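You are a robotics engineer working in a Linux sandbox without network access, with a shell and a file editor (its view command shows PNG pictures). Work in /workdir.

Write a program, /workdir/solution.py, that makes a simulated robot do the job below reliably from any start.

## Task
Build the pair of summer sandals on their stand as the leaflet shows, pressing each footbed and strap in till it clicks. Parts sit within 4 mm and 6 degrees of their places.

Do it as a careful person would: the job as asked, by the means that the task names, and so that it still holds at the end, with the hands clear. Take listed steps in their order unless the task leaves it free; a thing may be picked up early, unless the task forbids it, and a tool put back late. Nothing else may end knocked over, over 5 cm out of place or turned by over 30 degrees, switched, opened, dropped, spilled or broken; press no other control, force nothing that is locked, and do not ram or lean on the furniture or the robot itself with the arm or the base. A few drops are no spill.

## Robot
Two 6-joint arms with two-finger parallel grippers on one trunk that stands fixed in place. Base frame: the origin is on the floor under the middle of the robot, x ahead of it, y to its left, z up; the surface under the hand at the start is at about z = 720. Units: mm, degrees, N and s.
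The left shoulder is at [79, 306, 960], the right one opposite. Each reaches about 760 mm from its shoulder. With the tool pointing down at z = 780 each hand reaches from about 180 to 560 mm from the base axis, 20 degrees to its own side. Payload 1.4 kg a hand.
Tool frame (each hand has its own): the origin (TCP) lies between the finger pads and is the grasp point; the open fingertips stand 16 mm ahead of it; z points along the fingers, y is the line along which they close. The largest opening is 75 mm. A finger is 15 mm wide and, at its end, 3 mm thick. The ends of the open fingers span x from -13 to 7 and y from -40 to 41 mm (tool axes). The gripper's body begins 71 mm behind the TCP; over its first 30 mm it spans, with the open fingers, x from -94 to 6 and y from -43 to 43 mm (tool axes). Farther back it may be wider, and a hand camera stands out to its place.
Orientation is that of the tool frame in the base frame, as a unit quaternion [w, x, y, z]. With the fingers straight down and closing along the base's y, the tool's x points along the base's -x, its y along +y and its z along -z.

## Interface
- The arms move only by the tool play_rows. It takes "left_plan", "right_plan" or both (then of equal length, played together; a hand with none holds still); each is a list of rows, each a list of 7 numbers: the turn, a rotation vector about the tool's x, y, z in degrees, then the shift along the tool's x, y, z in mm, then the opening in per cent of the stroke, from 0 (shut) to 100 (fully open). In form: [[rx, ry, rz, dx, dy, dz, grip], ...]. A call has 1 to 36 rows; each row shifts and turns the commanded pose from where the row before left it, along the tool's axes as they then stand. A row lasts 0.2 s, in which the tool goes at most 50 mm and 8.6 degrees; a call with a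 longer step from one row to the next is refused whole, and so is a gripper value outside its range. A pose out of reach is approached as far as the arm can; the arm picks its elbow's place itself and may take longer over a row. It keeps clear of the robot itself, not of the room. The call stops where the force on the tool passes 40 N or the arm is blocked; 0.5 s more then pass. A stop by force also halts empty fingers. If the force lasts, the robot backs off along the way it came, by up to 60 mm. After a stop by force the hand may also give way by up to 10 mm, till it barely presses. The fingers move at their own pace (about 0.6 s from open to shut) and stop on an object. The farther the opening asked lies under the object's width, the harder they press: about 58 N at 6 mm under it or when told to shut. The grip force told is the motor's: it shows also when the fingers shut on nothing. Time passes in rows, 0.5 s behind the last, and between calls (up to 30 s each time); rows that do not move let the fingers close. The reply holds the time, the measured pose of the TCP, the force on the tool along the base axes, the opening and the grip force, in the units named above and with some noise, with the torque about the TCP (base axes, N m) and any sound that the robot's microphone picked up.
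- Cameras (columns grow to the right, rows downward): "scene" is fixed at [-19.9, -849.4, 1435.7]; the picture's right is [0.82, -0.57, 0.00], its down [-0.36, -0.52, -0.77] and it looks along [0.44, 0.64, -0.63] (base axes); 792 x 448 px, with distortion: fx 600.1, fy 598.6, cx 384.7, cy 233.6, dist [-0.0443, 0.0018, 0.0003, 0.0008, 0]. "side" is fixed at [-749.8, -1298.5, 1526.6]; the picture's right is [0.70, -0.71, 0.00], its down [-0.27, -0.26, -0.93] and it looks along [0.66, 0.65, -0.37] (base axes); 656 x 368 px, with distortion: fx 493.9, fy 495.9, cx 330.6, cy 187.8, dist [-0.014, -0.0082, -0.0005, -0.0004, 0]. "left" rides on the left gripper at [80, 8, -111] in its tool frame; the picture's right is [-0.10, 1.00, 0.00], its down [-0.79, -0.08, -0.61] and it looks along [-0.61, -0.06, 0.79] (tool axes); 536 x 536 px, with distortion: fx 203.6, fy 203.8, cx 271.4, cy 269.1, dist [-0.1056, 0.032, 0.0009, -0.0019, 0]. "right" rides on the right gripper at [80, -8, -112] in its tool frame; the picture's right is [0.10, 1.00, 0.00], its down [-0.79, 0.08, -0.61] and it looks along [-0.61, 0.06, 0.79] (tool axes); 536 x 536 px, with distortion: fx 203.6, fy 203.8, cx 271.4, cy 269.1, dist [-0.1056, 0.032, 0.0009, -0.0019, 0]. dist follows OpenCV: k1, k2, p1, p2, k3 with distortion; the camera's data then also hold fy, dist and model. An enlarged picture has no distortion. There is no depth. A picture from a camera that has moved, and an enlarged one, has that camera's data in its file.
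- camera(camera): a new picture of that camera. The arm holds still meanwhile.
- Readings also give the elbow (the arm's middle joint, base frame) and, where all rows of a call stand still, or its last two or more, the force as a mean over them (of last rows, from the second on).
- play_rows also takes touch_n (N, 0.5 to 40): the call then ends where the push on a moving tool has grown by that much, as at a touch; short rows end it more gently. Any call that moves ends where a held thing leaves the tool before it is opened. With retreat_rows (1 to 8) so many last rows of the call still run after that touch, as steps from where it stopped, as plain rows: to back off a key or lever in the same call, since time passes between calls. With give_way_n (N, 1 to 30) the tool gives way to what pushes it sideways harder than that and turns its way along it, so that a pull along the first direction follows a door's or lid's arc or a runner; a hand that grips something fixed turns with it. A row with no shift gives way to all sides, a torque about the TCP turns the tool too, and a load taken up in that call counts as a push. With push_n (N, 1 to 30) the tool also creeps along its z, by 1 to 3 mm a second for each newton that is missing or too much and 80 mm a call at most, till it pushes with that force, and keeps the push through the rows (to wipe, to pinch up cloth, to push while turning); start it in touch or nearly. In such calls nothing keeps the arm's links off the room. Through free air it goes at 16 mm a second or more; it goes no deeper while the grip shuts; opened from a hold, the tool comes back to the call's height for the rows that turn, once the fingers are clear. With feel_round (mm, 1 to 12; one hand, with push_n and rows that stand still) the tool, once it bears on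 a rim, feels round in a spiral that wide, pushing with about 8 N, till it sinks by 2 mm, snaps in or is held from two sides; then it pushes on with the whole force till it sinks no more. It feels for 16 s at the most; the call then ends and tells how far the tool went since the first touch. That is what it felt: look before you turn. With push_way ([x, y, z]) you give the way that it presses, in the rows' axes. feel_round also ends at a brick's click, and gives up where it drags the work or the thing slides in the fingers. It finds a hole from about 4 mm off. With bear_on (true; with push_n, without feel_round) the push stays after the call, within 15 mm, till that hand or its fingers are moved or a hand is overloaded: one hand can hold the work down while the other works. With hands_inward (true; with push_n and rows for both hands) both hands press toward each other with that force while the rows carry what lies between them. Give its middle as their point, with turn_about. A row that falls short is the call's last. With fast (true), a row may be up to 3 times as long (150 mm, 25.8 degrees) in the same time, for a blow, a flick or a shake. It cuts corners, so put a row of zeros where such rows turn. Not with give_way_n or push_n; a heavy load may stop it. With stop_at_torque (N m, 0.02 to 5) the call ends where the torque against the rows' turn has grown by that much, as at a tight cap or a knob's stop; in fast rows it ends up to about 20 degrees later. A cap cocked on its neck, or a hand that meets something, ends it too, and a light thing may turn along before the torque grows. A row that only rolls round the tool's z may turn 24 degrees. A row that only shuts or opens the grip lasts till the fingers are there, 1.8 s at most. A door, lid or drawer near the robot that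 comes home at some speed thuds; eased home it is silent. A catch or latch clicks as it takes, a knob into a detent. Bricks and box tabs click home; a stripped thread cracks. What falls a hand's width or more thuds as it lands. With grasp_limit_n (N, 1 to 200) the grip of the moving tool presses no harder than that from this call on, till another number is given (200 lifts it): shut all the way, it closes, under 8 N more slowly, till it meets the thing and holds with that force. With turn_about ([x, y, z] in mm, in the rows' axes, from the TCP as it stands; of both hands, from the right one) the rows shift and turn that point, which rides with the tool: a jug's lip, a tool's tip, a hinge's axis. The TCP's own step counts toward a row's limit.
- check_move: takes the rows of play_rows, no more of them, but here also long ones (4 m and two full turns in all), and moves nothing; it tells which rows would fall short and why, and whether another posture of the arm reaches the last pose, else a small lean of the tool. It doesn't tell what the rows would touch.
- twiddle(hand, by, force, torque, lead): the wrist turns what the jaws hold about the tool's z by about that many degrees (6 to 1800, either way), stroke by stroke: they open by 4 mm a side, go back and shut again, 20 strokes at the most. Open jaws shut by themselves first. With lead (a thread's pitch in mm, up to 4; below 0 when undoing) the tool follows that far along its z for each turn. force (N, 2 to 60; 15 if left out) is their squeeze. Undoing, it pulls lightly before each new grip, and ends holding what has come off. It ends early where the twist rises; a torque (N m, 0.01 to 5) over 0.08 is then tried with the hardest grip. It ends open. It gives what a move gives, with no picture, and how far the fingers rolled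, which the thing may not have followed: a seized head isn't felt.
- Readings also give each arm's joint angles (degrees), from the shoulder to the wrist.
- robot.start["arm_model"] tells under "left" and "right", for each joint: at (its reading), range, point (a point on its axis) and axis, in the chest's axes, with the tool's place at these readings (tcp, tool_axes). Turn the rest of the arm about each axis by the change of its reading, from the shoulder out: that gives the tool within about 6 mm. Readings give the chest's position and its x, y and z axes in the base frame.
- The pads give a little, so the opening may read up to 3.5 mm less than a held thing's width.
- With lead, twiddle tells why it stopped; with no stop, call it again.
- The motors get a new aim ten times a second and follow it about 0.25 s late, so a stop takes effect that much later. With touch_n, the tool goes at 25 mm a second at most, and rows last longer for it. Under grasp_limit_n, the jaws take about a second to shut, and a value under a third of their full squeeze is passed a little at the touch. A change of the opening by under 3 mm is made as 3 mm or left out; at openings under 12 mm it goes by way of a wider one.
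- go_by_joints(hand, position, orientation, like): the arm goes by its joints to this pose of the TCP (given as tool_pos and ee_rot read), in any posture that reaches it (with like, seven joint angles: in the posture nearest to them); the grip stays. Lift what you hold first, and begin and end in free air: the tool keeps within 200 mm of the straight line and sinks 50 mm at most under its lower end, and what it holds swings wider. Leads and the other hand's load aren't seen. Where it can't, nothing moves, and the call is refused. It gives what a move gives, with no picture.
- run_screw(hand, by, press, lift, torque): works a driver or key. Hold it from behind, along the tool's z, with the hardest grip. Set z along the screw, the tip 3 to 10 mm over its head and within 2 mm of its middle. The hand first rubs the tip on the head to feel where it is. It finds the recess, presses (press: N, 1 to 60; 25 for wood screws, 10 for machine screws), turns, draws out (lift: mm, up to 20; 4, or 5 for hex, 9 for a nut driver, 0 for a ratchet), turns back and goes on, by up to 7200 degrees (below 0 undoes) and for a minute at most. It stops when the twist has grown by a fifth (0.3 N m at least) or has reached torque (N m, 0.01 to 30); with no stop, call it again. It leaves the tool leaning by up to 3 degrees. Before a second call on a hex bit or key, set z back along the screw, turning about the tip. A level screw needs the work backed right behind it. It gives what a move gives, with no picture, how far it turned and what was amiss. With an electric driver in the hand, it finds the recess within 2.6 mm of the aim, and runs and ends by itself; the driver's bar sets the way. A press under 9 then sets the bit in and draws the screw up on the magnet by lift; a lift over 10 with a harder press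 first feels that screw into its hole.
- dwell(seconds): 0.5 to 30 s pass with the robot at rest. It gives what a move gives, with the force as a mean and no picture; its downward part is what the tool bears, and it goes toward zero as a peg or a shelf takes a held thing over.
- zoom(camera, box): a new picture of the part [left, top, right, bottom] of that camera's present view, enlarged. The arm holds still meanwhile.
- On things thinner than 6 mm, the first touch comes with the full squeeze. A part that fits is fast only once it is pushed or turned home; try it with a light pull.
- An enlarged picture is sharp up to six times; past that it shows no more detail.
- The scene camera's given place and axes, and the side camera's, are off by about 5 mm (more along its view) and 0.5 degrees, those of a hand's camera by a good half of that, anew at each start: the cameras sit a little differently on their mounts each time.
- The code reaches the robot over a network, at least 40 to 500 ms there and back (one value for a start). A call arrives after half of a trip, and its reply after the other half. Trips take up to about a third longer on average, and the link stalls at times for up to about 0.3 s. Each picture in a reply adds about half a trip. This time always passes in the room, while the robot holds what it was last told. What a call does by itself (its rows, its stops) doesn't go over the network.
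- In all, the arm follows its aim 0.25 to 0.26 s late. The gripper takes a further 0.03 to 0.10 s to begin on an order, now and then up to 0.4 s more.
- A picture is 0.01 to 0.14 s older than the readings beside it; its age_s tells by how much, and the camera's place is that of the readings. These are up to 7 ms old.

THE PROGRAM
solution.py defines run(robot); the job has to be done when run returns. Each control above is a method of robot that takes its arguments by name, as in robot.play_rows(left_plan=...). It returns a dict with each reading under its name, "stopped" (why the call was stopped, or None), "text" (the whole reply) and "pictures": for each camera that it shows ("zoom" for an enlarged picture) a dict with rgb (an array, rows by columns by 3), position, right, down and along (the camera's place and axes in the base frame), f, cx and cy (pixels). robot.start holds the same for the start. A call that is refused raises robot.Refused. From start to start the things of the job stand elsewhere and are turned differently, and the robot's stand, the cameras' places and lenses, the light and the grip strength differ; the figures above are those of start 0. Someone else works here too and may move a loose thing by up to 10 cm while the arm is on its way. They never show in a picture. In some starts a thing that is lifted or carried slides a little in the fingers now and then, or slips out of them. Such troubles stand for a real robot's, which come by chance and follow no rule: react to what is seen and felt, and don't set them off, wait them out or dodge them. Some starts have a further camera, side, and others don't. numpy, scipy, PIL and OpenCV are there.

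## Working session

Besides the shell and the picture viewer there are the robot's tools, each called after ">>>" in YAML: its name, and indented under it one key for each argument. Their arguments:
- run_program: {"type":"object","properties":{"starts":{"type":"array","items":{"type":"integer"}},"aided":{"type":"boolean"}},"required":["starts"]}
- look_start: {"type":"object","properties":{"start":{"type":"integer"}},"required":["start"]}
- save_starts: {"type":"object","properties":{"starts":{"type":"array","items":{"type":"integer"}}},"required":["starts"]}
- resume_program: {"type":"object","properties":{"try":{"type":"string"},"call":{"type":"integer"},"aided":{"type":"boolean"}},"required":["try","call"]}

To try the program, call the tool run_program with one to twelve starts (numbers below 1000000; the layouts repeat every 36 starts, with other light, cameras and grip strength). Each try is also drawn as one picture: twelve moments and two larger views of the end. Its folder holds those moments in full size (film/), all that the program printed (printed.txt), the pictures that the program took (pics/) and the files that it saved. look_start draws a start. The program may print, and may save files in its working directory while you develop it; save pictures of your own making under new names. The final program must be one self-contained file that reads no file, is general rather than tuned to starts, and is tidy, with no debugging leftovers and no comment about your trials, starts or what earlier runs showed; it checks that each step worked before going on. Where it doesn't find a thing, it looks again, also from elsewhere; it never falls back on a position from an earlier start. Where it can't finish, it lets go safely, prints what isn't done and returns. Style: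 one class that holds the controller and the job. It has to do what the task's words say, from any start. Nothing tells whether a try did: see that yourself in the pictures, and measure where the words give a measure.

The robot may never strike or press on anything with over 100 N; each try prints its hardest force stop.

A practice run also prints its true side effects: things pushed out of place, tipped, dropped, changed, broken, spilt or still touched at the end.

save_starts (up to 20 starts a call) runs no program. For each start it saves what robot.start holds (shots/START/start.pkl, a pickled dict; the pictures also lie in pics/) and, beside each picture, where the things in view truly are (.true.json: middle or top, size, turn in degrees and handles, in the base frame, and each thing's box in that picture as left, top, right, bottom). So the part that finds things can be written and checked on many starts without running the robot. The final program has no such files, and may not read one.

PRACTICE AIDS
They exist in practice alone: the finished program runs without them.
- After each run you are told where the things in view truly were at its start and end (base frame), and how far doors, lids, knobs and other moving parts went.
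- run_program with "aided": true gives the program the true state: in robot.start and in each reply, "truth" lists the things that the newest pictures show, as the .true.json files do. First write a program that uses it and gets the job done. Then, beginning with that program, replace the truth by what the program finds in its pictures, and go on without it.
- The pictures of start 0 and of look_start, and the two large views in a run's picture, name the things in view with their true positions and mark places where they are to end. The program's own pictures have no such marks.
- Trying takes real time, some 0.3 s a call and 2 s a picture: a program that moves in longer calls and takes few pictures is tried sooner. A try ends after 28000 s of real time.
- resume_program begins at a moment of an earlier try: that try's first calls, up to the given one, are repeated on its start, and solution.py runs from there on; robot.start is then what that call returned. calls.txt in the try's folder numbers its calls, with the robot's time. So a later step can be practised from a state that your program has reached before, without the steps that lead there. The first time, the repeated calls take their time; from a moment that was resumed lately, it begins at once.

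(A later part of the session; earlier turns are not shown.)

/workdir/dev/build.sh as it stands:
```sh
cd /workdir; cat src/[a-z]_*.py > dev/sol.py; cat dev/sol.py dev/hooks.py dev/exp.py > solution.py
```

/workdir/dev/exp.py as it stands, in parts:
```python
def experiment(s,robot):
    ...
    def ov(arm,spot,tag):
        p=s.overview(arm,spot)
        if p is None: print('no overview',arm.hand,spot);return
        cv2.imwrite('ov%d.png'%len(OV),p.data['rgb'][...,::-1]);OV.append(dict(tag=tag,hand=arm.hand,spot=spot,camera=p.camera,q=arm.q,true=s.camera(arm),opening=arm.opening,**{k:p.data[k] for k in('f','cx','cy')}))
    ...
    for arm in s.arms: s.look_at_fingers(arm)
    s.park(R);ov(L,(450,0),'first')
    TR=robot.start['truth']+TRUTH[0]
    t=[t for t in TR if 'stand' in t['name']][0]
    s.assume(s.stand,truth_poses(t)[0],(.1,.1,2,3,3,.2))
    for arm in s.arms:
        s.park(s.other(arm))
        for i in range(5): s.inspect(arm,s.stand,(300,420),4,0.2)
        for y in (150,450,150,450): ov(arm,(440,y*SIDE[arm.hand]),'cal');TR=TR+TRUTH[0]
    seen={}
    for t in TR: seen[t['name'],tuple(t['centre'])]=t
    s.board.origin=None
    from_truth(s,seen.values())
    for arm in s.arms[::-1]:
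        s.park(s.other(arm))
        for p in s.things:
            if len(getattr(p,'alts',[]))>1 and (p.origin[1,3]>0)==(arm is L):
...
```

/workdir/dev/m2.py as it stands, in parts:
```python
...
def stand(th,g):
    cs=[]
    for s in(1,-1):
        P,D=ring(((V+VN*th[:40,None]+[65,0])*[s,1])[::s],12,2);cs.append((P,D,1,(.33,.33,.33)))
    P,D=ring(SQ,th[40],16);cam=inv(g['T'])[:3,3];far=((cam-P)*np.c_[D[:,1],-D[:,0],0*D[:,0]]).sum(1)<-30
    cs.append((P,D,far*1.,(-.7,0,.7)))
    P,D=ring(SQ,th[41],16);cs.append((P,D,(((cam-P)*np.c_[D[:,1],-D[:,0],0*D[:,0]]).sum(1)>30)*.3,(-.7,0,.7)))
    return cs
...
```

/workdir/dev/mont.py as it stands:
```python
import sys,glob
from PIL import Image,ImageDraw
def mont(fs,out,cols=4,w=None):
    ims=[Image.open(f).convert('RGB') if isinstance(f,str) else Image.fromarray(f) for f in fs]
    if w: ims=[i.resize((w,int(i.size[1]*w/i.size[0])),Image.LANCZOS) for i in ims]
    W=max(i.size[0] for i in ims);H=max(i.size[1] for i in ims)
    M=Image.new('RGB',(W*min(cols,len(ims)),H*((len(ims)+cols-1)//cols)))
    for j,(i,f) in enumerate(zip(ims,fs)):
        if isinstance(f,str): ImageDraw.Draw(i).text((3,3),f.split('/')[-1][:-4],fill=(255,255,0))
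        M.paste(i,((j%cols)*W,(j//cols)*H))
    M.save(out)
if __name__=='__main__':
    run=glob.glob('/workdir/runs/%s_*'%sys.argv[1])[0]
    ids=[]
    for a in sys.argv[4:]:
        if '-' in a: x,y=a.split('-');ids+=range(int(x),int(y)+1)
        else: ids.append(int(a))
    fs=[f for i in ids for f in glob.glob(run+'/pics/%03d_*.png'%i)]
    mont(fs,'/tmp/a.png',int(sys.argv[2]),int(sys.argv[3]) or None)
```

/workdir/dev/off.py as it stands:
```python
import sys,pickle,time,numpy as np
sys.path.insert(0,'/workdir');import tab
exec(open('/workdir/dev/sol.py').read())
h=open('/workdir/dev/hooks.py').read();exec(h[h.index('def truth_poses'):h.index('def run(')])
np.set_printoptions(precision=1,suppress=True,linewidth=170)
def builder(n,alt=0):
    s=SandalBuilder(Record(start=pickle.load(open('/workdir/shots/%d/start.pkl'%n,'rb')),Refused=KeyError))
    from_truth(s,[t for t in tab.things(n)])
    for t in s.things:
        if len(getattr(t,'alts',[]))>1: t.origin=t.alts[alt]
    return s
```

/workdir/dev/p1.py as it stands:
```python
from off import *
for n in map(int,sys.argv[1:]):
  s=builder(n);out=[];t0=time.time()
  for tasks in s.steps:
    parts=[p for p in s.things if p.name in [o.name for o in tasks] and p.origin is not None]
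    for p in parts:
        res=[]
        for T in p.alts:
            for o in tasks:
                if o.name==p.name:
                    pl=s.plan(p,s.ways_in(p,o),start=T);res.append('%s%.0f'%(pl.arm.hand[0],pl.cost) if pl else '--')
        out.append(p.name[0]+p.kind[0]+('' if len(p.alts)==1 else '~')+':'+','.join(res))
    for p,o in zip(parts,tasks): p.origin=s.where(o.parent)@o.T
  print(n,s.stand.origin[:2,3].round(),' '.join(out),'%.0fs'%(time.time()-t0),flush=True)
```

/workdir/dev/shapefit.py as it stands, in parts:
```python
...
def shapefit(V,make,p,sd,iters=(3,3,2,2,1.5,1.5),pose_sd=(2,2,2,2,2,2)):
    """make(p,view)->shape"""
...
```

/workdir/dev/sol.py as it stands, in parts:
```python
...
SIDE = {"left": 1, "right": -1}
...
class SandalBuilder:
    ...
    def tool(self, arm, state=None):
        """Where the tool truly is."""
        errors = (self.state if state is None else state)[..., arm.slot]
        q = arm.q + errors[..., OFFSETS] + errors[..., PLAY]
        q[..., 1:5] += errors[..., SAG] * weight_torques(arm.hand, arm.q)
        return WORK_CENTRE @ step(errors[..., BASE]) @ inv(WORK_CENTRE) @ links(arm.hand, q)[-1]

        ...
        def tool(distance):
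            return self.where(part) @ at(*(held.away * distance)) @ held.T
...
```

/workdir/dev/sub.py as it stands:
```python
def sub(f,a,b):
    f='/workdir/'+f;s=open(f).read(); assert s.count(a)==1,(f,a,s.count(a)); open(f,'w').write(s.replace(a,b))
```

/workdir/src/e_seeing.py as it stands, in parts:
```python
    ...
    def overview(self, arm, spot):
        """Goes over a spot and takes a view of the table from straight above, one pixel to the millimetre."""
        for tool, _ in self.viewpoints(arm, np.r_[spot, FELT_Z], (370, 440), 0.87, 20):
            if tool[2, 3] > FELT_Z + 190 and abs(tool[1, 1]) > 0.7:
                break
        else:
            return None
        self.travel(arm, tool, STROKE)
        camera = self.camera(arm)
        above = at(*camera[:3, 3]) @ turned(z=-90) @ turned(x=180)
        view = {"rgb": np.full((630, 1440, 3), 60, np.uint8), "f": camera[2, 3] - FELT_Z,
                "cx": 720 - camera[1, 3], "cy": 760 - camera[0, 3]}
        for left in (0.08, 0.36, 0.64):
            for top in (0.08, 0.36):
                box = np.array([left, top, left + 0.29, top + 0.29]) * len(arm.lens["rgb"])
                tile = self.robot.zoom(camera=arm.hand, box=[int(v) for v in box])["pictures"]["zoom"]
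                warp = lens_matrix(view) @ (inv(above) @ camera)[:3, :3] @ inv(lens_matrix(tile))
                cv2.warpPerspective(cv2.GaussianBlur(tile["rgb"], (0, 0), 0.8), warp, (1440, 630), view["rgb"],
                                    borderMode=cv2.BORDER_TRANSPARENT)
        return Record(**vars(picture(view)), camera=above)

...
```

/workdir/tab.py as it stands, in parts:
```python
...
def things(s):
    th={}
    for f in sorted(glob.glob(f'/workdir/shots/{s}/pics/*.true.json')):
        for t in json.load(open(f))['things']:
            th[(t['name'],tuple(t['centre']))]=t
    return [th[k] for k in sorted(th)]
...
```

View /tmp/a.png

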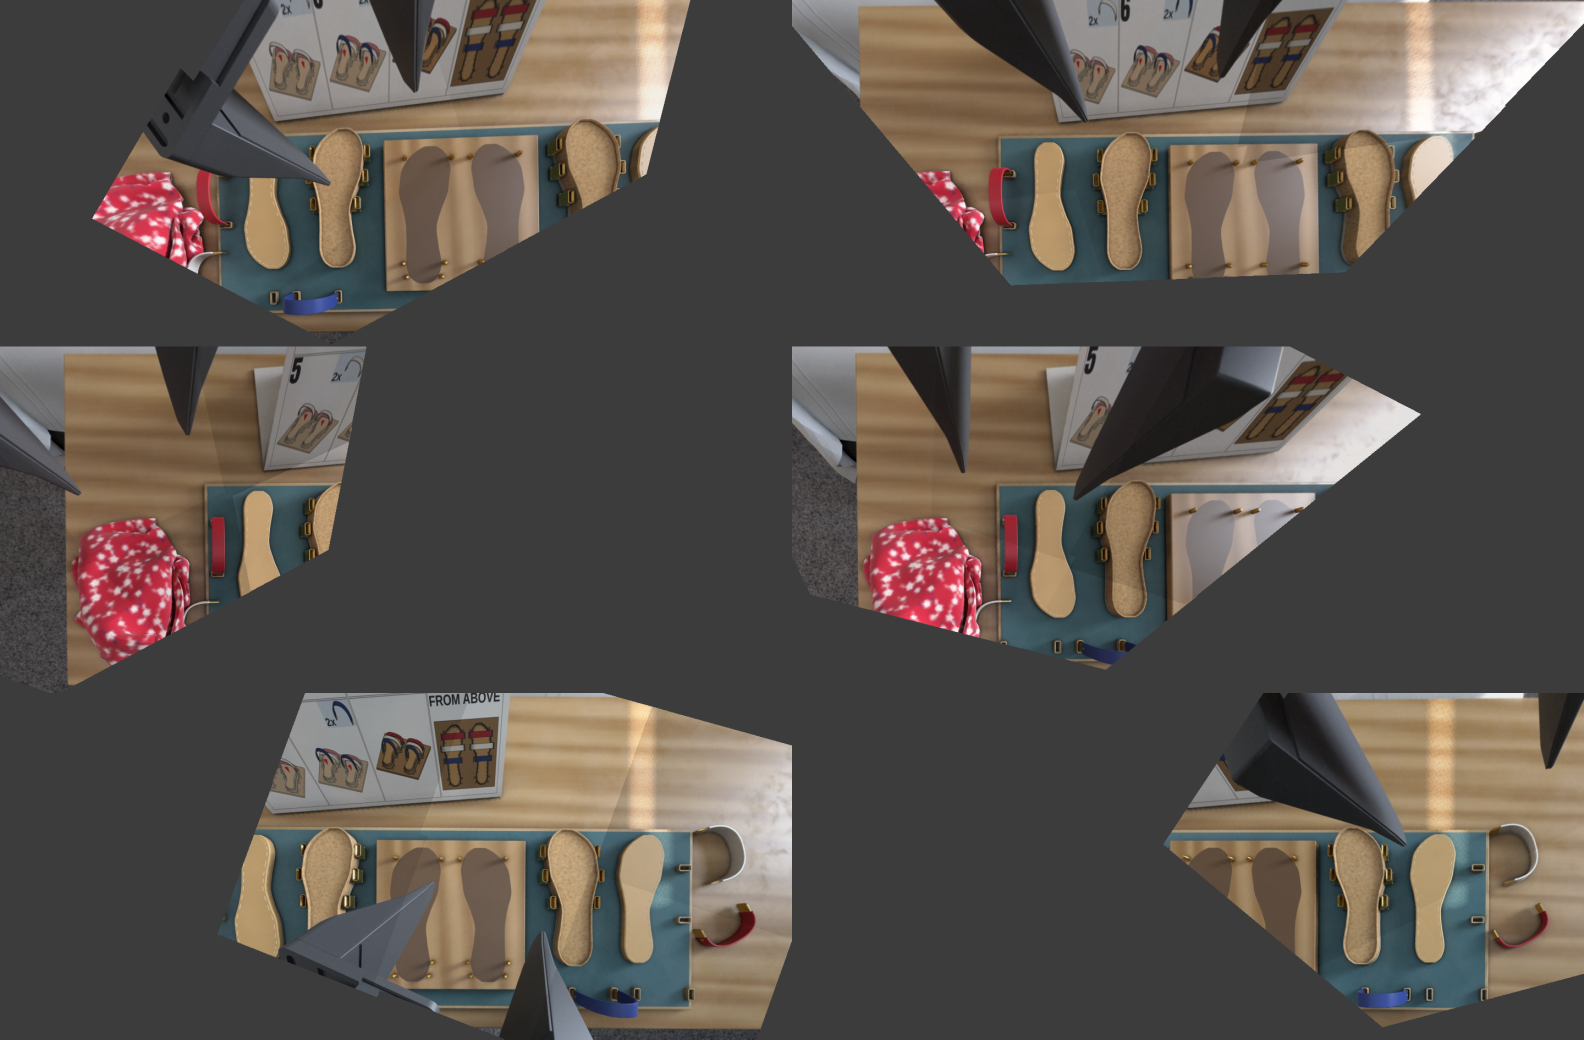

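```bash
cd /workdir/dev; python3 ov.py 014_start34 2 500 104 106; python3 - <<'EOF'
import sys;sys.path.insert(0,'/workdir');import tab,numpy as np
for n in range(36):
    T=tab.things(n);sh=[t for t in T if 'shorts' in t['name']]
    if not sh: print(n,'no shorts');continue
    sh=sh[0];c=np.array(sh['centre'])
    d=sorted((round(np.hypot(*(np.array(t['centre'])-c)[:2])),t['name'][0],t['centre'],t['tilt']) for t in T if 'strap' in t['name'])[0]
    if d[0]<175 or n<2: print(n,sh['centre'],sh['size'],sh['yaw'],sh['foot_top_z'],d)
EOF
```

```text
Traceback (most recent call last):
  File "<stdin>", line 7, in <module>
KeyError: 'size'
```

View /tmp/a.png

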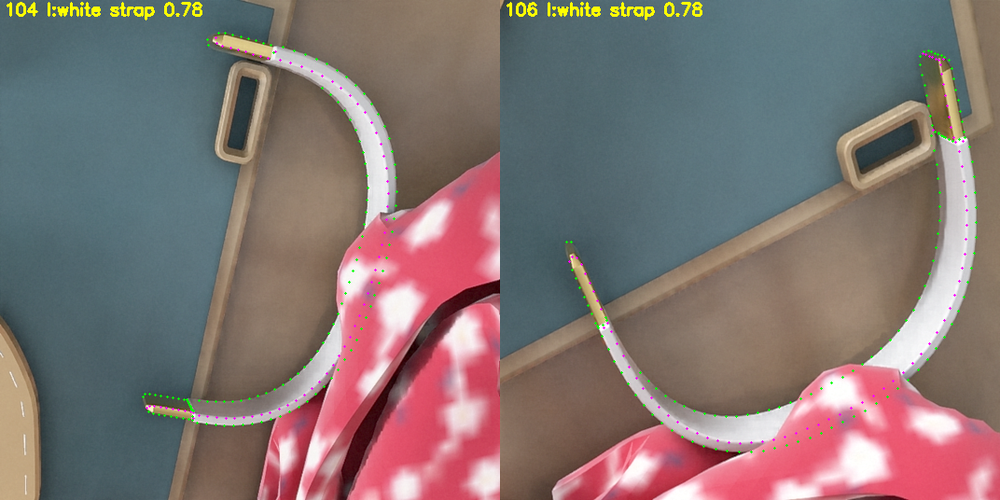

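```bash
cd /workdir/dev; grep strap ../runs/014_start0/log.txt | cut -c1-45; python3 - <<'EOF'
import sys;sys.path.insert(0,'/workdir');import tab,numpy as np
for n in range(36):
    T=tab.things(n);sh=[t for t in T if 'shorts' in t['name']]
    if not sh: print(n,'no shorts');continue
    sh=sh[0];c=np.array(sh['centre'])
    d=sorted((round(np.hypot(*(np.array(t['centre'])-c)[:2])),t['name'][0],t['centre'],t['tilt']) for t in T if 'strap' in t['name'])[0]
    if d[0]<165: print(n,sh['centre'],d)
from sub import sub
sub('src/e_seeing.py','(370, 440), 0.87, 20)','(380, 450), 0.87, 15)')
sub('src/e_seeing.py','for top in (0.08, 0.36):','for top in (0.04, 0.32):')
sub('src/e_seeing.py','abs(tool[1, 1]) > 0.7','abs(tool[1, 1]) > 0.85')
sub('dev/exp.py',"for y in (150,450,150,450): ov(arm,(440,y*SIDE[arm.hand]),'cal')","for dx,y in ((-20,170),(-20,470),(70,470),(-100,300)): ov(arm,(s.stand.origin[0,3]+dx,y*SIDE[arm.hand]),'cal')")
EOF
sh build.sh
```

```text
   [90] fit r:red strap q=0.84 n=174 d= [ 0.9
   [91] fit r:red strap q=0.20 n=156 d= [-2.1
   [92] fit r:red strap q=0.85 n=176 d= [ 1.0
   [94] fit r:red strap q=0.81 n=169 d= [-0.3
   [97] fit l:white strap q=0.81 n=155 d= [ 0
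   [98] fit l:white strap q=0.21 n=129 d= [14
   [99] fit l:white strap q=0.83 n=150 d= [ 0
   [101] fit l:white strap q=0.75 n=120 d= [ 
0 [409.0, 469.0, 754.0] (160, 'w', [369.0, 314.0, 739.0], 90)
2 [359.0, 469.0, 754.0] (156, 'r', [438.0, 334.0, 755.0], 0)
4 no shorts
5 no shorts
6 [409.0, 519.0, 754.0] (163, 'w', [349.0, 367.0, 739.0], 90)
8 [509.0, 519.0, 754.0] (164, 'r', [545.0, 359.0, 739.0], 90)
9 no shorts
10 [459.0, 569.0, 754.0] (162, 'w', [421.0, 412.0, 739.0], 90)
13 no shorts
16 [409.0, 519.0, 753.0] (151, 'w', [324.0, 394.0, 736.0], 77)
18 no shorts
21 [409.0, 469.0, 753.0] (143, 'r', [448.0, 331.0, 740.0], 91)
22 [409.0, 469.0, 754.0] (162, 'w', [365.0, 313.0, 739.0], 90)
23 [409.0, 469.0, 754.0] (151, 'r', [488.0, 340.0, 755.0], 0)
24 [359.0, 569.0, 754.0] (160, 'w', [340.0, 410.0, 739.0], 90)
25 [409.0, 569.0, 754.0] (131, 'r', [398.0, 438.0, 739.0], 90)
27 no shorts
28 [359.0, 519.0, 754.0] (130, 'r', [350.0, 389.0, 739.0], 104)
30 [359.0, 569.0, 753.0] (150, 'w', [338.0, 420.0, 740.0], 91)
34 [309.0, 468.0, 753.0] (130, 'w', [255.0, 350.0, 738.0], 94)
35 [459.0, 519.0, 753.0] (149, 'w', [391.0, 386.0, 740.0], 101)
```

>>> run_program:
  starts: [1,4,5,8,11,16,21,22,25,28,30,33]
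  aided: true

```text
start 1: the program ran to its end; ended at 170 s after 113 calls; force stops 0; side effects: none; picture: runs/015_start1/film.png
truly, at the start (base frame, mm): sandal stand middle [466.0, -57.0, 740.0], turned -89.0 degrees; left cork platform middle [492.0, 154.0, 741.0], turned -89.0 degrees; right cork platform middle [500.0, -267.0, 741.0], turned -89.0 degrees; left footbed middle [603.0, -527.0, 733.0], turned -4.0 degrees; red toe strap middle [436.0, -528.0, 735.0], turned 104.0 degrees; white middle strap middle [307.0, 320.0, 738.0], turned -131.0 degrees; blue instep strap middle [331.0, -315.0, 773.0], turned -89.0 degrees; right footbed middle [490.0, 280.0, 735.0], turned -89.0 degrees; red toe strap middle [538.0, 365.0, 739.0], turned 15.0 degrees; white middle strap middle [306.0, -484.0, 735.0], turned -73.0 degrees; blue instep strap middle [322.0, 195.0, 773.0], turned -89.0 degrees; floral shorts middle [409.0, 519.0, 754.0], its own corners (two of the hem, then the upper outer ends) [[399.0, 473.0, 721.0], [528.0, 482.0, 721.0], [528.0, 586.0, 725.0], [379.0, 612.0, 722.0]], the middle of its top edge [485.0, 539.0, 721.0], 18% lying open; teal felt board middle [461.0, -57.0, 728.0], turned -89.0 degrees
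truly, at the end (base frame, mm): sandal stand middle [466.0, -57.0, 740.0], turned -89.0 degrees; left cork platform middle [492.0, 154.0, 741.0], turned -89.0 degrees; right cork platform middle [500.0, -267.0, 741.0], turned -89.0 degrees; left footbed middle [603.0, -527.0, 733.0], turned -4.0 degrees; red toe strap middle [436.0, -528.0, 735.0], turned 104.0 degrees; white middle strap middle [307.0, 320.0, 738.0], turned -131.0 degrees; blue instep strap middle [331.0, -315.0, 773.0], turned -89.0 degrees; right footbed middle [490.0, 280.0, 735.0], turned -89.0 degrees; red toe strap middle [538.0, 365.0, 739.0], turned 15.0 degrees; white middle strap middle [306.0, -484.0, 735.0], turned -73.0 degrees; blue instep strap middle [322.0, 195.0, 773.0], turned -89.0 degrees; floral shorts middle [409.0, 519.0, 754.0], its own corners (two of the hem, then the upper outer ends) [[399.0, 473.0, 721.0], [528.0, 482.0, 721.0], [528.0, 586.0, 725.0], [379.0, 612.0, 722.0]], the middle of its top edge [485.0, 539.0, 721.0], 18% lying open; teal felt board middle [461.0, -57.0, 728.0], turned -89.0 degrees

start 4: the program ran to its end; ended at 149 s after 113 calls; force stops 0; side effects: none; picture: runs/015_start4/film.png
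truly, at the start (base frame, mm): sandal stand middle [406.0, -12.0, 740.0], turned -90.0 degrees; left cork platform middle [436.0, 199.0, 741.0], turned -90.0 degrees; right cork platform middle [436.0, -222.0, 741.0], turned -90.0 degrees; left footbed middle [463.0, -416.0, 735.0], turned -5.0 degrees; red toe strap middle [337.0, -431.0, 739.0], turned -16.0 degrees; white middle strap middle [242.0, 376.0, 735.0], turned -178.0 degrees; blue instep strap middle [266.0, -267.0, 773.0], turned -90.0 degrees; right footbed middle [435.0, 325.0, 735.0], turned -90.0 degrees; red toe strap middle [376.0, 414.0, 739.0], turned -167.0 degrees; white middle strap middle [256.0, -476.0, 736.0], turned -121.0 degrees; blue instep strap middle [266.0, 243.0, 773.0], turned -90.0 degrees; teal felt board middle [401.0, -12.0, 728.0], turned -90.0 degrees; leaflet middle [702.0, 50.0, 853.0], turned -93.0 degrees
truly, at the end (base frame, mm): sandal stand middle [406.0, -12.0, 740.0], turned -90.0 degrees; left cork platform middle [436.0, 199.0, 741.0], turned -90.0 degrees; right cork platform middle [436.0, -222.0, 741.0], turned -90.0 degrees; left footbed middle [463.0, -416.0, 735.0], turned -5.0 degrees; red toe strap middle [337.0, -431.0, 739.0], turned -16.0 degrees; white middle strap middle [242.0, 376.0, 735.0], turned -178.0 degrees; blue instep strap middle [266.0, -267.0, 773.0], turned -90.0 degrees; right footbed middle [435.0, 325.0, 735.0], turned -90.0 degrees; red toe strap middle [376.0, 414.0, 739.0], turned -167.0 degrees; white middle strap middle [256.0, -476.0, 736.0], turned -121.0 degrees; blue instep strap middle [266.0, 243.0, 773.0], turned -90.0 degrees; floral shorts middle [359.0, 569.0, 754.0], its own corners (two of the hem, then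 the upper outer ends) [[349.0, 523.0, 721.0], [478.0, 532.0, 721.0], [478.0, 636.0, 725.0], [329.0, 662.0, 722.0]], the middle of its top edge [435.0, 589.0, 721.0], 18% lying open

start 5: the program ran to its end; ended at 148 s after 112 calls; force stops 0; side effects: none; picture: runs/015_start5/film.png
truly, at the start (base frame, mm): sandal stand middle [497.0, 23.0, 740.0], turned 180.0 degrees; left cork platform middle [481.0, 227.0, 741.0], turned -90.0 degrees; right cork platform middle [481.0, -194.0, 741.0], turned -90.0 degrees; left footbed middle [481.0, -321.0, 735.0], turned -90.0 degrees; red toe strap middle [429.0, -409.0, 739.0], turned -151.0 degrees; white middle strap middle [307.0, 368.0, 739.0], turned 18.0 degrees; blue instep strap middle [311.0, -239.0, 773.0], turned -90.0 degrees; right footbed middle [480.0, 353.0, 735.0], turned -90.0 degrees; red toe strap middle [260.0, 287.0, 732.0], turned 90.0 degrees; white middle strap middle [304.0, -409.0, 735.0], turned -12.0 degrees; blue instep strap middle [311.0, 271.0, 773.0], turned -90.0 degrees; teal felt board middle [446.0, 16.0, 728.0], turned -90.0 degrees
truly, at the end (base frame, mm): sandal stand middle [497.0, 23.0, 740.0], turned 180.0 degrees; left cork platform middle [481.0, 227.0, 741.0], turned -90.0 degrees; right cork platform middle [481.0, -194.0, 741.0], turned -90.0 degrees; left footbed middle [481.0, -321.0, 735.0], turned -90.0 degrees; red toe strap middle [429.0, -409.0, 739.0], turned -151.0 degrees; white middle strap middle [307.0, 368.0, 739.0], turned 18.0 degrees; blue instep strap middle [311.0, -239.0, 773.0], turned -90.0 degrees; right footbed middle [480.0, 353.0, 735.0], turned -90.0 degrees; red toe strap middle [260.0, 287.0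, 732.0], turned 90.0 degrees; white middle strap middle [304.0, -409.0, 735.0], turned -12.0 degrees; blue instep strap middle [311.0, 271.0, 773.0], turned -90.0 degrees; floral shorts middle [409.0, 569.0, 754.0], its own corners (two of the hem, then the upper outer ends) [[399.0, 523.0, 721.0], [528.0, 532.0, 721.0], [528.0, 636.0, 725.0], [379.0, 662.0, 722.0]], the middle of its top edge [485.0, 589.0, 721.0], 18% lying open; teal felt board middle [446.0, 16.0, 728.0], turned -90.0 degrees

start 8: the program ran to its end; ended at 175 s after 107 calls; force stops 0; side effects: none; picture: runs/015_start8/film.png
truly, at the start (base frame, mm): sandal stand middle [548.0, -51.0, 740.0], turned -91.0 degrees; left cork platform middle [581.0, 159.0, 741.0], turned -91.0 degrees; right cork platform middle [574.0, -262.0, 741.0], turned -91.0 degrees; left footbed middle [576.0, -415.0, 735.0], turned 88.0 degrees; red toe strap middle [626.0, -528.0, 733.0], turned -25.0 degrees; white middle strap middle [378.0, 364.0, 733.0], turned -121.0 degrees; blue instep strap middle [403.0, -303.0, 773.0], turned -91.0 degrees; right footbed middle [551.0, 271.0, 735.0], turned -90.0 degrees; red toe strap middle [545.0, 359.0, 739.0], turned -9.0 degrees; white middle strap middle [409.0, -514.0, 736.0], turned 108.0 degrees; blue instep strap middle [412.0, 207.0, 773.0], turned -91.0 degrees; floral shorts middle [509.0, 519.0, 754.0], its own corners (two of the hem, then the upper outer ends) [[499.0, 473.0, 721.0], [628.0, 482.0, 721.0], [628.0, 586.0, 725.0], [479.0, 612.0, 722.0]], the middle of its top edge [585.0, 539.0, 721.0], 18% lying open; teal felt board middle [543.0, -50.0, 728.0], turned -91.0 degrees
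truly, at the end (base frame, mm): sandal stand middle [548.0, -51.0, 740.0], turned -91.0 degrees; left cork platform middle [581.0, 159.0, 741.0], turned -91.0 degrees; right cork platform middle [574.0, -262.0, 741.0], turned -91.0 degrees; left footbed middle [576.0, -415.0, 735.0], turned 88.0 degrees; red toe strap middle [626.0, -528.0, 733.0], turned -25.0 degrees; white middle strap middle [378.0, 364.0, 733.0], turned -121.0 degrees; blue instep strap middle [403.0, -303.0, 773.0], turned -91.0 degrees; right footbed middle [551.0, 271.0, 735.0], turned -90.0 degrees; red toe strap middle [545.0, 359.0, 739.0], turned -9.0 degrees; white middle strap middle [409.0, -514.0, 736.0], turned 108.0 degrees; blue instep strap middle [412.0, 207.0, 773.0], turned -91.0 degrees; floral shorts middle [511.0, 516.0, 752.0], its own corners (two of the hem, then the upper outer ends) [[499.0, 473.0, 721.0], [629.0, 482.0, 721.0], [628.0, 586.0, 725.0], [479.0, 612.0, 722.0]], the middle of its top edge [585.0, 539.0, 721.0], 18% lying open

start 11: the program ran to its end; ended at 173 s after 107 calls; force stops 0; side effects: none; picture: runs/015_start11/film.png
truly, at the start (base frame, mm): sandal stand middle [521.0, -94.0, 740.0], turned -87.0 degrees; left cork platform middle [541.0, 118.0, 741.0], turned -87.0 degrees; right cork platform middle [561.0, -303.0, 741.0], turned -87.0 degrees; left footbed middle [567.0, -429.0, 735.0], turned -87.0 degrees; red toe strap middle [627.0, -587.0, 730.0], turned -109.0 degrees; white middle strap middle [333.0, 0.0, 736.0], turned -77.0 degrees; blue instep strap middle [393.0, -356.0, 773.0], turned -87.0 degrees; right footbed middle [534.0, 244.0, 735.0], turned -87.0 degrees; red toe strap middle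 [541.0, 325.0, 755.0], turned 3.0 degrees; white middle strap middle [545.0, -583.0, 730.0], turned 152.0 degrees; blue instep strap middle [369.0, 154.0, 773.0], turned -87.0 degrees; floral shorts middle [459.0, 469.0, 754.0], its own corners (two of the hem, then the upper outer ends) [[449.0, 423.0, 721.0], [578.0, 432.0, 721.0], [578.0, 536.0, 725.0], [429.0, 562.0, 722.0]], the middle of its top edge [535.0, 489.0, 721.0], 18% lying open; teal felt board middle [516.0, -94.0, 728.0], turned -87.0 degrees
truly, at the end (base frame, mm): sandal stand middle [521.0, -94.0, 740.0], turned -87.0 degrees; left cork platform middle [541.0, 118.0, 741.0], turned -87.0 degrees; right cork platform middle [561.0, -303.0, 741.0], turned -87.0 degrees; left footbed middle [567.0, -429.0, 735.0], turned -87.0 degrees; red toe strap middle [627.0, -587.0, 730.0], turned -109.0 degrees; white middle strap middle [333.0, 0.0, 736.0], turned -77.0 degrees; blue instep strap middle [393.0, -356.0, 773.0], turned -87.0 degrees; right footbed middle [534.0, 244.0, 735.0], turned -87.0 degrees; red toe strap middle [541.0, 325.0, 755.0], turned 3.0 degrees; white middle strap middle [545.0, -583.0, 730.0], turned 152.0 degrees; blue instep strap middle [369.0, 154.0, 773.0], turned -87.0 degrees; teal felt board middle [516.0, -94.0, 728.0], turned -87.0 degrees; floral shorts middle [459.0, 469.0, 754.0], its own corners (two of the hem, then the upper outer ends) [[449.0, 423.0, 721.0], [578.0, 432.0, 721.0], [578.0, 536.0, 725.0], [429.0, 562.0, 722.0]], the middle of its top edge [535.0, 489.0, 721.0], 18% lying open

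start 16: the program ran to its end; ended at 153 s after 107 calls; force stops 0; side effects: none; picture: runs/015_start16/film.png
truly, at the start (base frame, mm): sandal stand middle [460.0, -52.0, 740.0], turned -90.0 degrees; left cork platform middle [491.0, 159.0, 741.0], turned -90.0 degrees; right cork platform middle [489.0, -262.0, 741.0], turned -90.0 degrees; left footbed middle [489.0, -389.0, 735.0], turned -90.0 degrees; red toe strap middle [485.0, -466.0, 739.0], turned 20.0 degrees; white middle strap middle [324.0, 394.0, 736.0], turned 9.0 degrees; blue instep strap middle [319.0, -306.0, 773.0], turned -90.0 degrees; right footbed middle [491.0, 285.0, 735.0], turned -90.0 degrees; red toe strap middle [501.0, 366.0, 755.0], turned 0.0 degrees; white middle strap middle [415.0, -559.0, 730.0], turned 34.0 degrees; blue instep strap middle [321.0, 204.0, 773.0], turned -90.0 degrees; floral shorts middle [409.0, 519.0, 753.0], its own corners (two of the hem, then the upper outer ends) [[399.0, 473.0, 721.0], [528.0, 482.0, 721.0], [528.0, 586.0, 725.0], [379.0, 612.0, 722.0]], the middle of its top edge [485.0, 539.0, 721.0], 18% lying open
truly, at the end (base frame, mm): sandal stand middle [460.0, -52.0, 740.0], turned -90.0 degrees; left cork platform middle [491.0, 159.0, 741.0], turned -90.0 degrees; right cork platform middle [489.0, -262.0, 741.0], turned -90.0 degrees; left footbed middle [489.0, -389.0, 735.0], turned -90.0 degrees; red toe strap middle [485.0, -466.0, 739.0], turned 20.0 degrees; white middle strap middle [324.0, 394.0, 736.0], turned 9.0 degrees; blue instep strap middle [319.0, -306.0, 773.0], turned -90.0 degrees; right footbed middle [491.0, 285.0, 735.0], turned -90.0 degrees; red toe strap middle [501.0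, 366.0, 755.0], turned 0.0 degrees; white middle strap middle [415.0, -559.0, 730.0], turned 34.0 degrees; blue instep strap middle [321.0, 204.0, 773.0], turned -90.0 degrees; floral shorts middle [409.0, 519.0, 753.0], its own corners (two of the hem, then the upper outer ends) [[399.0, 473.0, 721.0], [528.0, 482.0, 721.0], [528.0, 586.0, 725.0], [379.0, 612.0, 722.0]], the middle of its top edge [485.0, 539.0, 721.0], 18% lying open

start 21: the program ran to its end; ended at 192 s after 114 calls; force stops 0; side effects: none; picture: runs/015_start21/film.png
truly, at the start (base frame, mm): sandal stand middle [460.0, -100.0, 740.0], turned -90.0 degrees; left cork platform middle [490.0, 110.0, 741.0], turned -90.0 degrees; right cork platform middle [490.0, -311.0, 741.0], turned -90.0 degrees; left footbed middle [490.0, -437.0, 735.0], turned -90.0 degrees; red toe strap middle [521.0, -612.0, 730.0], turned -29.0 degrees; white middle strap middle [312.0, 250.0, 737.0], turned 7.0 degrees; blue instep strap middle [320.0, -355.0, 773.0], turned -90.0 degrees; right footbed middle [490.0, 237.0, 735.0], turned -90.0 degrees; red toe strap middle [448.0, 331.0, 740.0], turned 64.0 degrees; white middle strap middle [354.0, -581.0, 730.0], turned -2.0 degrees; blue instep strap middle [320.0, 155.0, 773.0], turned -90.0 degrees; floral shorts middle [409.0, 469.0, 753.0], its own corners (two of the hem, then the upper outer ends) [[399.0, 423.0, 721.0], [528.0, 432.0, 721.0], [528.0, 536.0, 725.0], [379.0, 562.0, 722.0]], the middle of its top edge [485.0, 489.0, 721.0], 18% lying open; teal felt board middle [455.0, -100.0, 728.0], turned -90.0 degrees
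truly, at the end (base frame, mm): sandal stand middle [460.0, -100.0, 740.0], turned -90.0 degrees; left cork platform middle [490.0, 110.0, 741.0], turned -90.0 degrees; right cork platform middle [490.0, -311.0, 741.0], turned -90.0 degrees; left footbed middle [490.0, -437.0, 735.0], turned -90.0 degrees; red toe strap middle [521.0, -612.0, 730.0], turned -29.0 degrees; white middle strap middle [312.0, 250.0, 737.0], turned 7.0 degrees; blue instep strap middle [320.0, -355.0, 773.0], turned -90.0 degrees; right footbed middle [490.0, 237.0, 735.0], turned -90.0 degrees; red toe strap middle [448.0, 331.0, 740.0], turned 64.0 degrees; white middle strap middle [354.0, -581.0, 730.0], turned -2.0 degrees; blue instep strap middle [320.0, 155.0, 773.0], turned -90.0 degrees; floral shorts middle [409.0, 469.0, 753.0], its own corners (two of the hem, then the upper outer ends) [[399.0, 423.0, 721.0], [528.0, 432.0, 721.0], [528.0, 536.0, 725.0], [379.0, 562.0, 722.0]], the middle of its top edge [485.0, 489.0, 721.0], 18% lying open

start 22: the program ran to its end; ended at 194 s after 106 calls; force stops 0; side effects: none; picture: runs/015_start22/film.png
truly, at the start (base frame, mm): sandal stand middle [428.0, -101.0, 740.0], turned 89.0 degrees; left cork platform middle [493.0, 110.0, 741.0], turned -89.0 degrees; right cork platform middle [497.0, -310.0, 741.0], turned -89.0 degrees; left footbed middle [498.0, -437.0, 735.0], turned -89.0 degrees; red toe strap middle [578.0, -526.0, 739.0], turned 17.0 degrees; white middle strap middle [365.0, 313.0, 739.0], turned 35.0 degrees; blue instep strap middle [328.0, -357.0, 773.0], turned -89.0 degrees; right footbed middle [491.0, 237.0, 735.0], turned -89.0 degrees; red toe strap middle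 [501.0, 318.0, 755.0], turned 1.0 degrees; white middle strap middle [416.0, -562.0, 736.0], turned 159.0 degrees; blue instep strap middle [322.0, 153.0, 773.0], turned -89.0 degrees; floral shorts middle [409.0, 469.0, 754.0], its own corners (two of the hem, then the upper outer ends) [[399.0, 423.0, 721.0], [528.0, 432.0, 721.0], [528.0, 536.0, 725.0], [379.0, 562.0, 722.0]], the middle of its top edge [485.0, 489.0, 721.0], 18% lying open; teal felt board middle [460.0, -100.0, 728.0], turned -89.0 degrees
truly, at the end (base frame, mm): sandal stand middle [428.0, -101.0, 740.0], turned 89.0 degrees; left cork platform middle [493.0, 110.0, 741.0], turned -89.0 degrees; right cork platform middle [497.0, -310.0, 741.0], turned -89.0 degrees; left footbed middle [498.0, -437.0, 735.0], turned -89.0 degrees; red toe strap middle [578.0, -526.0, 739.0], turned 17.0 degrees; white middle strap middle [365.0, 313.0, 739.0], turned 35.0 degrees; blue instep strap middle [328.0, -357.0, 773.0], turned -89.0 degrees; right footbed middle [491.0, 237.0, 735.0], turned -89.0 degrees; red toe strap middle [501.0, 318.0, 755.0], turned 1.0 degrees; white middle strap middle [416.0, -562.0, 736.0], turned 159.0 degrees; blue instep strap middle [322.0, 153.0, 773.0], turned -89.0 degrees; floral shorts middle [409.0, 469.0, 754.0], its own corners (two of the hem, then the upper outer ends) [[399.0, 423.0, 721.0], [528.0, 432.0, 721.0], [528.0, 536.0, 725.0], [379.0, 562.0, 722.0]], the middle of its top edge [485.0, 489.0, 721.0], 18% lying open

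start 25: the program ran to its end; ended at 151 s after 112 calls; force stops 0; side effects: none; picture: runs/015_start25/film.png
truly, at the start (base frame, mm): sandal stand middle [460.0, 0.0, 740.0], turned -90.0 degrees; left cork platform middle [490.0, 210.0, 741.0], turned -90.0 degrees; right cork platform middle [490.0, -211.0, 741.0], turned -90.0 degrees; left footbed middle [490.0, -337.0, 735.0], turned -90.0 degrees; red toe strap middle [409.0, -430.0, 736.0], turned 67.0 degrees; white middle strap middle [313.0, 387.0, 739.0], turned 163.0 degrees; blue instep strap middle [320.0, -255.0, 773.0], turned -90.0 degrees; right footbed middle [490.0, 337.0, 735.0], turned -90.0 degrees; red toe strap middle [398.0, 438.0, 739.0], turned -12.0 degrees; white middle strap middle [502.0, -512.0, 730.0], turned 100.0 degrees; blue instep strap middle [320.0, 255.0, 773.0], turned -90.0 degrees; floral shorts middle [409.0, 569.0, 754.0], its own corners (two of the hem, then the upper outer ends) [[399.0, 523.0, 721.0], [528.0, 532.0, 721.0], [528.0, 636.0, 725.0], [379.0, 662.0, 722.0]], the middle of its top edge [485.0, 589.0, 721.0], 18% lying open
truly, at the end (base frame, mm): sandal stand middle [460.0, 0.0, 740.0], turned -90.0 degrees; left cork platform middle [490.0, 210.0, 741.0], turned -90.0 degrees; right cork platform middle [490.0, -211.0, 741.0], turned -90.0 degrees; left footbed middle [490.0, -337.0, 735.0], turned -90.0 degrees; red toe strap middle [409.0, -430.0, 736.0], turned 67.0 degrees; white middle strap middle [313.0, 387.0, 739.0], turned 163.0 degrees; blue instep strap middle [320.0, -255.0, 773.0], turned -90.0 degrees; right footbed middle [490.0, 337.0, 735.0], turned -90.0 degrees; red toe strap middle [398.0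, 438.0, 739.0], turned -12.0 degrees; white middle strap middle [502.0, -512.0, 730.0], turned 100.0 degrees; blue instep strap middle [320.0, 255.0, 773.0], turned -90.0 degrees; floral shorts middle [409.0, 569.0, 754.0], its own corners (two of the hem, then the upper outer ends) [[399.0, 523.0, 721.0], [528.0, 532.0, 721.0], [528.0, 636.0, 725.0], [379.0, 662.0, 722.0]], the middle of its top edge [485.0, 589.0, 721.0], 18% lying open

start 28: the program ran to its end; ended at 164 s after 112 calls; force stops 0; side effects: none; picture: runs/015_start28/film.png
truly, at the start (base frame, mm): sandal stand middle [410.0, -50.0, 740.0], turned -90.0 degrees; left cork platform middle [475.0, 154.0, 741.0], turned 91.0 degrees; right cork platform middle [440.0, -261.0, 741.0], turned -90.0 degrees; left footbed middle [440.0, -387.0, 735.0], turned -90.0 degrees; red toe strap middle [411.0, -509.0, 736.0], turned -31.0 degrees; white middle strap middle [504.0, 366.0, 739.0], turned -21.0 degrees; blue instep strap middle [270.0, -305.0, 773.0], turned -90.0 degrees; right footbed middle [440.0, 287.0, 735.0], turned -90.0 degrees; red toe strap middle [350.0, 389.0, 739.0], turned -159.0 degrees; white middle strap middle [306.0, -494.0, 738.0], turned 7.0 degrees; blue instep strap middle [270.0, 205.0, 773.0], turned -90.0 degrees; floral shorts middle [359.0, 519.0, 754.0], its own corners (two of the hem, then the upper outer ends) [[349.0, 473.0, 721.0], [478.0, 482.0, 721.0], [478.0, 586.0, 725.0], [329.0, 612.0, 722.0]], the middle of its top edge [435.0, 539.0, 721.0], 18% lying open; teal felt board middle [405.0, -50.0, 728.0], turned -90.0 degrees
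truly, at the end (base frame, mm): sandal stand middle [410.0, -50.0, 740.0], turned -90.0 degrees; left cork platform middle [475.0, 154.0, 741.0], turned 91.0 degrees; right cork platform middle [440.0, -261.0, 741.0], turned -90.0 degrees; left footbed middle [440.0, -387.0, 735.0], turned -90.0 degrees; red toe strap middle [411.0, -509.0, 736.0], turned -31.0 degrees; white middle strap middle [504.0, 366.0, 739.0], turned -21.0 degrees; blue instep strap middle [270.0, -305.0, 773.0], turned -90.0 degrees; right footbed middle [440.0, 287.0, 735.0], turned -90.0 degrees; red toe strap middle [350.0, 389.0, 739.0], turned -159.0 degrees; white middle strap middle [306.0, -494.0, 738.0], turned 7.0 degrees; blue instep strap middle [270.0, 205.0, 773.0], turned -90.0 degrees; floral shorts middle [359.0, 519.0, 754.0], its own corners (two of the hem, then the upper outer ends) [[349.0, 473.0, 721.0], [478.0, 482.0, 721.0], [478.0, 586.0, 725.0], [329.0, 612.0, 722.0]], the middle of its top edge [435.0, 539.0, 721.0], 18% lying open

start 30: the program ran to its end; ended at 145 s after 113 calls; force stops 0; side effects: none; picture: runs/015_start30/film.png
truly, at the start (base frame, mm): sandal stand middle [410.0, 0.0, 740.0], turned -90.0 degrees; left cork platform middle [485.0, 205.0, 741.0], turned 88.0 degrees; right cork platform middle [440.0, -211.0, 741.0], turned -90.0 degrees; left footbed middle [440.0, -337.0, 735.0], turned -90.0 degrees; red toe strap middle [350.0, -495.0, 730.0], turned -148.0 degrees; white middle strap middle [338.0, 420.0, 740.0], turned 40.0 degrees; blue instep strap middle [270.0, -255.0, 773.0], turned -90.0 degrees; right footbed middle [440.0, 337.0, 735.0], turned -90.0 degrees; red toe strap middle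 [216.0, 408.0, 734.0], turned -62.0 degrees; white middle strap middle [524.0, -470.0, 735.0], turned 75.0 degrees; blue instep strap middle [270.0, 255.0, 773.0], turned -90.0 degrees; floral shorts middle [359.0, 569.0, 753.0], its own corners (two of the hem, then the upper outer ends) [[349.0, 523.0, 721.0], [478.0, 532.0, 721.0], [478.0, 636.0, 725.0], [329.0, 662.0, 722.0]], the middle of its top edge [435.0, 589.0, 721.0], 18% lying open; teal felt board middle [405.0, 0.0, 728.0], turned -90.0 degrees; leaflet middle [703.0, -86.0, 853.0], turned -91.0 degrees
truly, at the end (base frame, mm): sandal stand middle [410.0, 0.0, 740.0], turned -90.0 degrees; left cork platform middle [485.0, 205.0, 741.0], turned 88.0 degrees; right cork platform middle [440.0, -211.0, 741.0], turned -90.0 degrees; left footbed middle [440.0, -337.0, 735.0], turned -90.0 degrees; red toe strap middle [350.0, -495.0, 730.0], turned -148.0 degrees; white middle strap middle [338.0, 420.0, 740.0], turned 40.0 degrees; blue instep strap middle [270.0, -255.0, 773.0], turned -90.0 degrees; right footbed middle [440.0, 337.0, 735.0], turned -90.0 degrees; red toe strap middle [216.0, 408.0, 734.0], turned -62.0 degrees; white middle strap middle [524.0, -470.0, 735.0], turned 75.0 degrees; blue instep strap middle [270.0, 255.0, 773.0], turned -90.0 degrees; floral shorts middle [359.0, 569.0, 753.0], its own corners (two of the hem, then the upper outer ends) [[349.0, 523.0, 721.0], [478.0, 532.0, 721.0], [478.0, 636.0, 725.0], [329.0, 662.0, 722.0]], the middle of its top edge [435.0, 589.0, 721.0], 18% lying open

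start 33: the program ran to its end; ended at 155 s after 109 calls; force stops 0; side effects: none; picture: runs/015_start33/film.png
truly, at the start (base frame, mm): sandal stand middle [526.0, -94.0, 740.0], turned -88.0 degrees; left cork platform middle [549.0, 117.0, 741.0], turned -88.0 degrees; right cork platform middle [563.0, -304.0, 741.0], turned -88.0 degrees; left footbed middle [567.0, -430.0, 735.0], turned -88.0 degrees; red toe strap middle [647.0, -553.0, 735.0], turned -23.0 degrees; white middle strap middle [344.0, 292.0, 736.0], turned 156.0 degrees; blue instep strap middle [395.0, -354.0, 773.0], turned -88.0 degrees; right footbed middle [545.0, 244.0, 735.0], turned -88.0 degrees; red toe strap middle [552.0, 325.0, 755.0], turned 2.0 degrees; white middle strap middle [415.0, -539.0, 738.0], turned -27.0 degrees; blue instep strap middle [378.0, 156.0, 773.0], turned -88.0 degrees; floral shorts middle [459.0, 469.0, 754.0], its own corners (two of the hem, then the upper outer ends) [[449.0, 423.0, 721.0], [578.0, 432.0, 721.0], [578.0, 536.0, 725.0], [429.0, 562.0, 722.0]], the middle of its top edge [535.0, 489.0, 721.0], 18% lying open
truly, at the end (base frame, mm): sandal stand middle [526.0, -94.0, 740.0], turned -88.0 degrees; left cork platform middle [549.0, 117.0, 741.0], turned -88.0 degrees; right cork platform middle [563.0, -304.0, 741.0], turned -88.0 degrees; left footbed middle [567.0, -430.0, 735.0], turned -88.0 degrees; red toe strap middle [647.0, -553.0, 735.0], turned -23.0 degrees; white middle strap middle [344.0, 292.0, 736.0], turned 156.0 degrees; blue instep strap middle [395.0, -354.0, 773.0], turned -88.0 degrees; right footbed middle [545.0, 244.0, 735.0], turned -88.0 degrees; red toe strap middle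 [552.0, 325.0, 755.0], turned 2.0 degrees; white middle strap middle [415.0, -539.0, 738.0], turned -27.0 degrees; blue instep strap middle [378.0, 156.0, 773.0], turned -88.0 degrees; floral shorts middle [459.0, 469.0, 754.0], its own corners (two of the hem, then the upper outer ends) [[449.0, 423.0, 721.0], [578.0, 432.0, 721.0], [578.0, 536.0, 725.0], [429.0, 562.0, 722.0]], the middle of its top edge [535.0, 489.0, 721.0], 18% lying open
```

```bash
cd /workdir
for d in runs/015*; do echo $d $(grep -c "no overview" $d/log.txt) $(grep -E "fingers|stand" $d/log.txt | awk '{print substr($4,3)}' | tr '\n' ' ') "|" $(grep -E "strap" $d/log.txt | awk '{print substr($5,4)}' | tr '\n' ' '); done; python3 - <<'EOF'
import cv2,numpy as np
ims=[cv2.imread('runs/015_start%d/ov%d.png'%x) for x in ((1,7),(8,2),(25,2),(28,4),(11,1),(33,7))]
im=np.vstack([np.hstack(ims[i:i+2]) for i in (0,2,4)]);cv2.imwrite('/tmp/a.png',cv2.resize(im,None,fx=.5,fy=.5,interpolation=cv2.INTER_AREA))
EOF
```

```text
runs/015_start1 0 0.96 0.92 0.93 0.97 0.94 0.93 0.94 0.93 0.95 0.90 0.96 0.95 | .89 .19 .89 .82 .86 .11 .86 .81 .80 .15 .80 .83 .82 .20 .82 .84
runs/015_start11 0 0.89 0.94 0.90 0.89 0.96 0.92 0.94 0.94 0.94 0.97 0.97 0.96 | .81 .11 .81 .83 .83 .14 .83 .89 .77 .18 .78 .73
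runs/015_start16 0 0.95 0.94 0.98 0.95 0.94 0.93 0.95 0.96 0.90 0.96 0.92 0.90 | .74 .14 .74 .79 .81 .13 .80 .83 .79 .12 .79 .75
runs/015_start21 0 0.96 0.95 0.94 0.97 0.94 0.95 0.92 0.93 0.96 0.91 0.92 0.96 | .87 .15 .87 .91 .88 .14 .88 .90 .80 .08 .80 .82 .69 .20 .70 .82
runs/015_start22 0 0.95 0.97 0.93 0.95 0.94 0.94 0.93 0.89 0.95 0.92 0.95 0.94 | .79 .28 .79 .78 .77 .11 .77 .77 .83 .16 .85 .85
runs/015_start25 0 0.97 0.97 0.97 0.93 0.94 0.94 0.92 0.95 0.93 0.95 0.90 0.95 | .89 .20 .90 .87 .84 .21 .84 .84 .81 .18 .81 .82 .80 .15 .79 .80
runs/015_start28 0 0.65 0.60 0.82 0.96 0.95 0.94 0.96 0.90 0.93 0.96 0.90 0.94 | .72 .18 .74 .63 .54 .07 .53 .72 .84 .16 .83 .83 .80 .13 .79 .89
runs/015_start30 0 0.66 0.66 0.93 0.95 0.92 0.91 0.92 0.93 0.95 0.92 0.94 0.92 | .90 .11 .90 .85 .77 .08 .77 .80 .76 .07 .75 .78 .86 .18 .84 .85
runs/015_start33 0 0.84 0.87 0.91 0.81 0.96 0.94 0.96 0.94 0.93 0.97 0.97 0.93 | .73 .19 .76 .55 .67 .09 .69 .68 .83 .21 .83 .77
runs/015_start4 0 0.94 0.63 0.95 0.91 0.95 0.96 0.89 0.92 0.97 0.96 0.91 0.96 | .83 .18 .83 .82 .78 .05 .78 .83 .62 .13 .61 .72 .84 .19 .84 .89
runs/015_start5 0 0.97 0.95 0.92 0.90 0.94 0.94 0.94 0.93 0.94 0.94 0.93 0.90 | .83 .13 .84 .81 .81 .11 .81 .77 .80 .17 .80 .80 .88 .21 .88 .88
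runs/015_start8 1 0.62 0.95 0.96 0.66 0.89 0.94 0.92 0.93 0.91 0.94 0.92 0.94 | .81 .21 .81 .90 .72 .09 .73 .77 .76 .13 .78 .83 .79 .23 .78 .86
```

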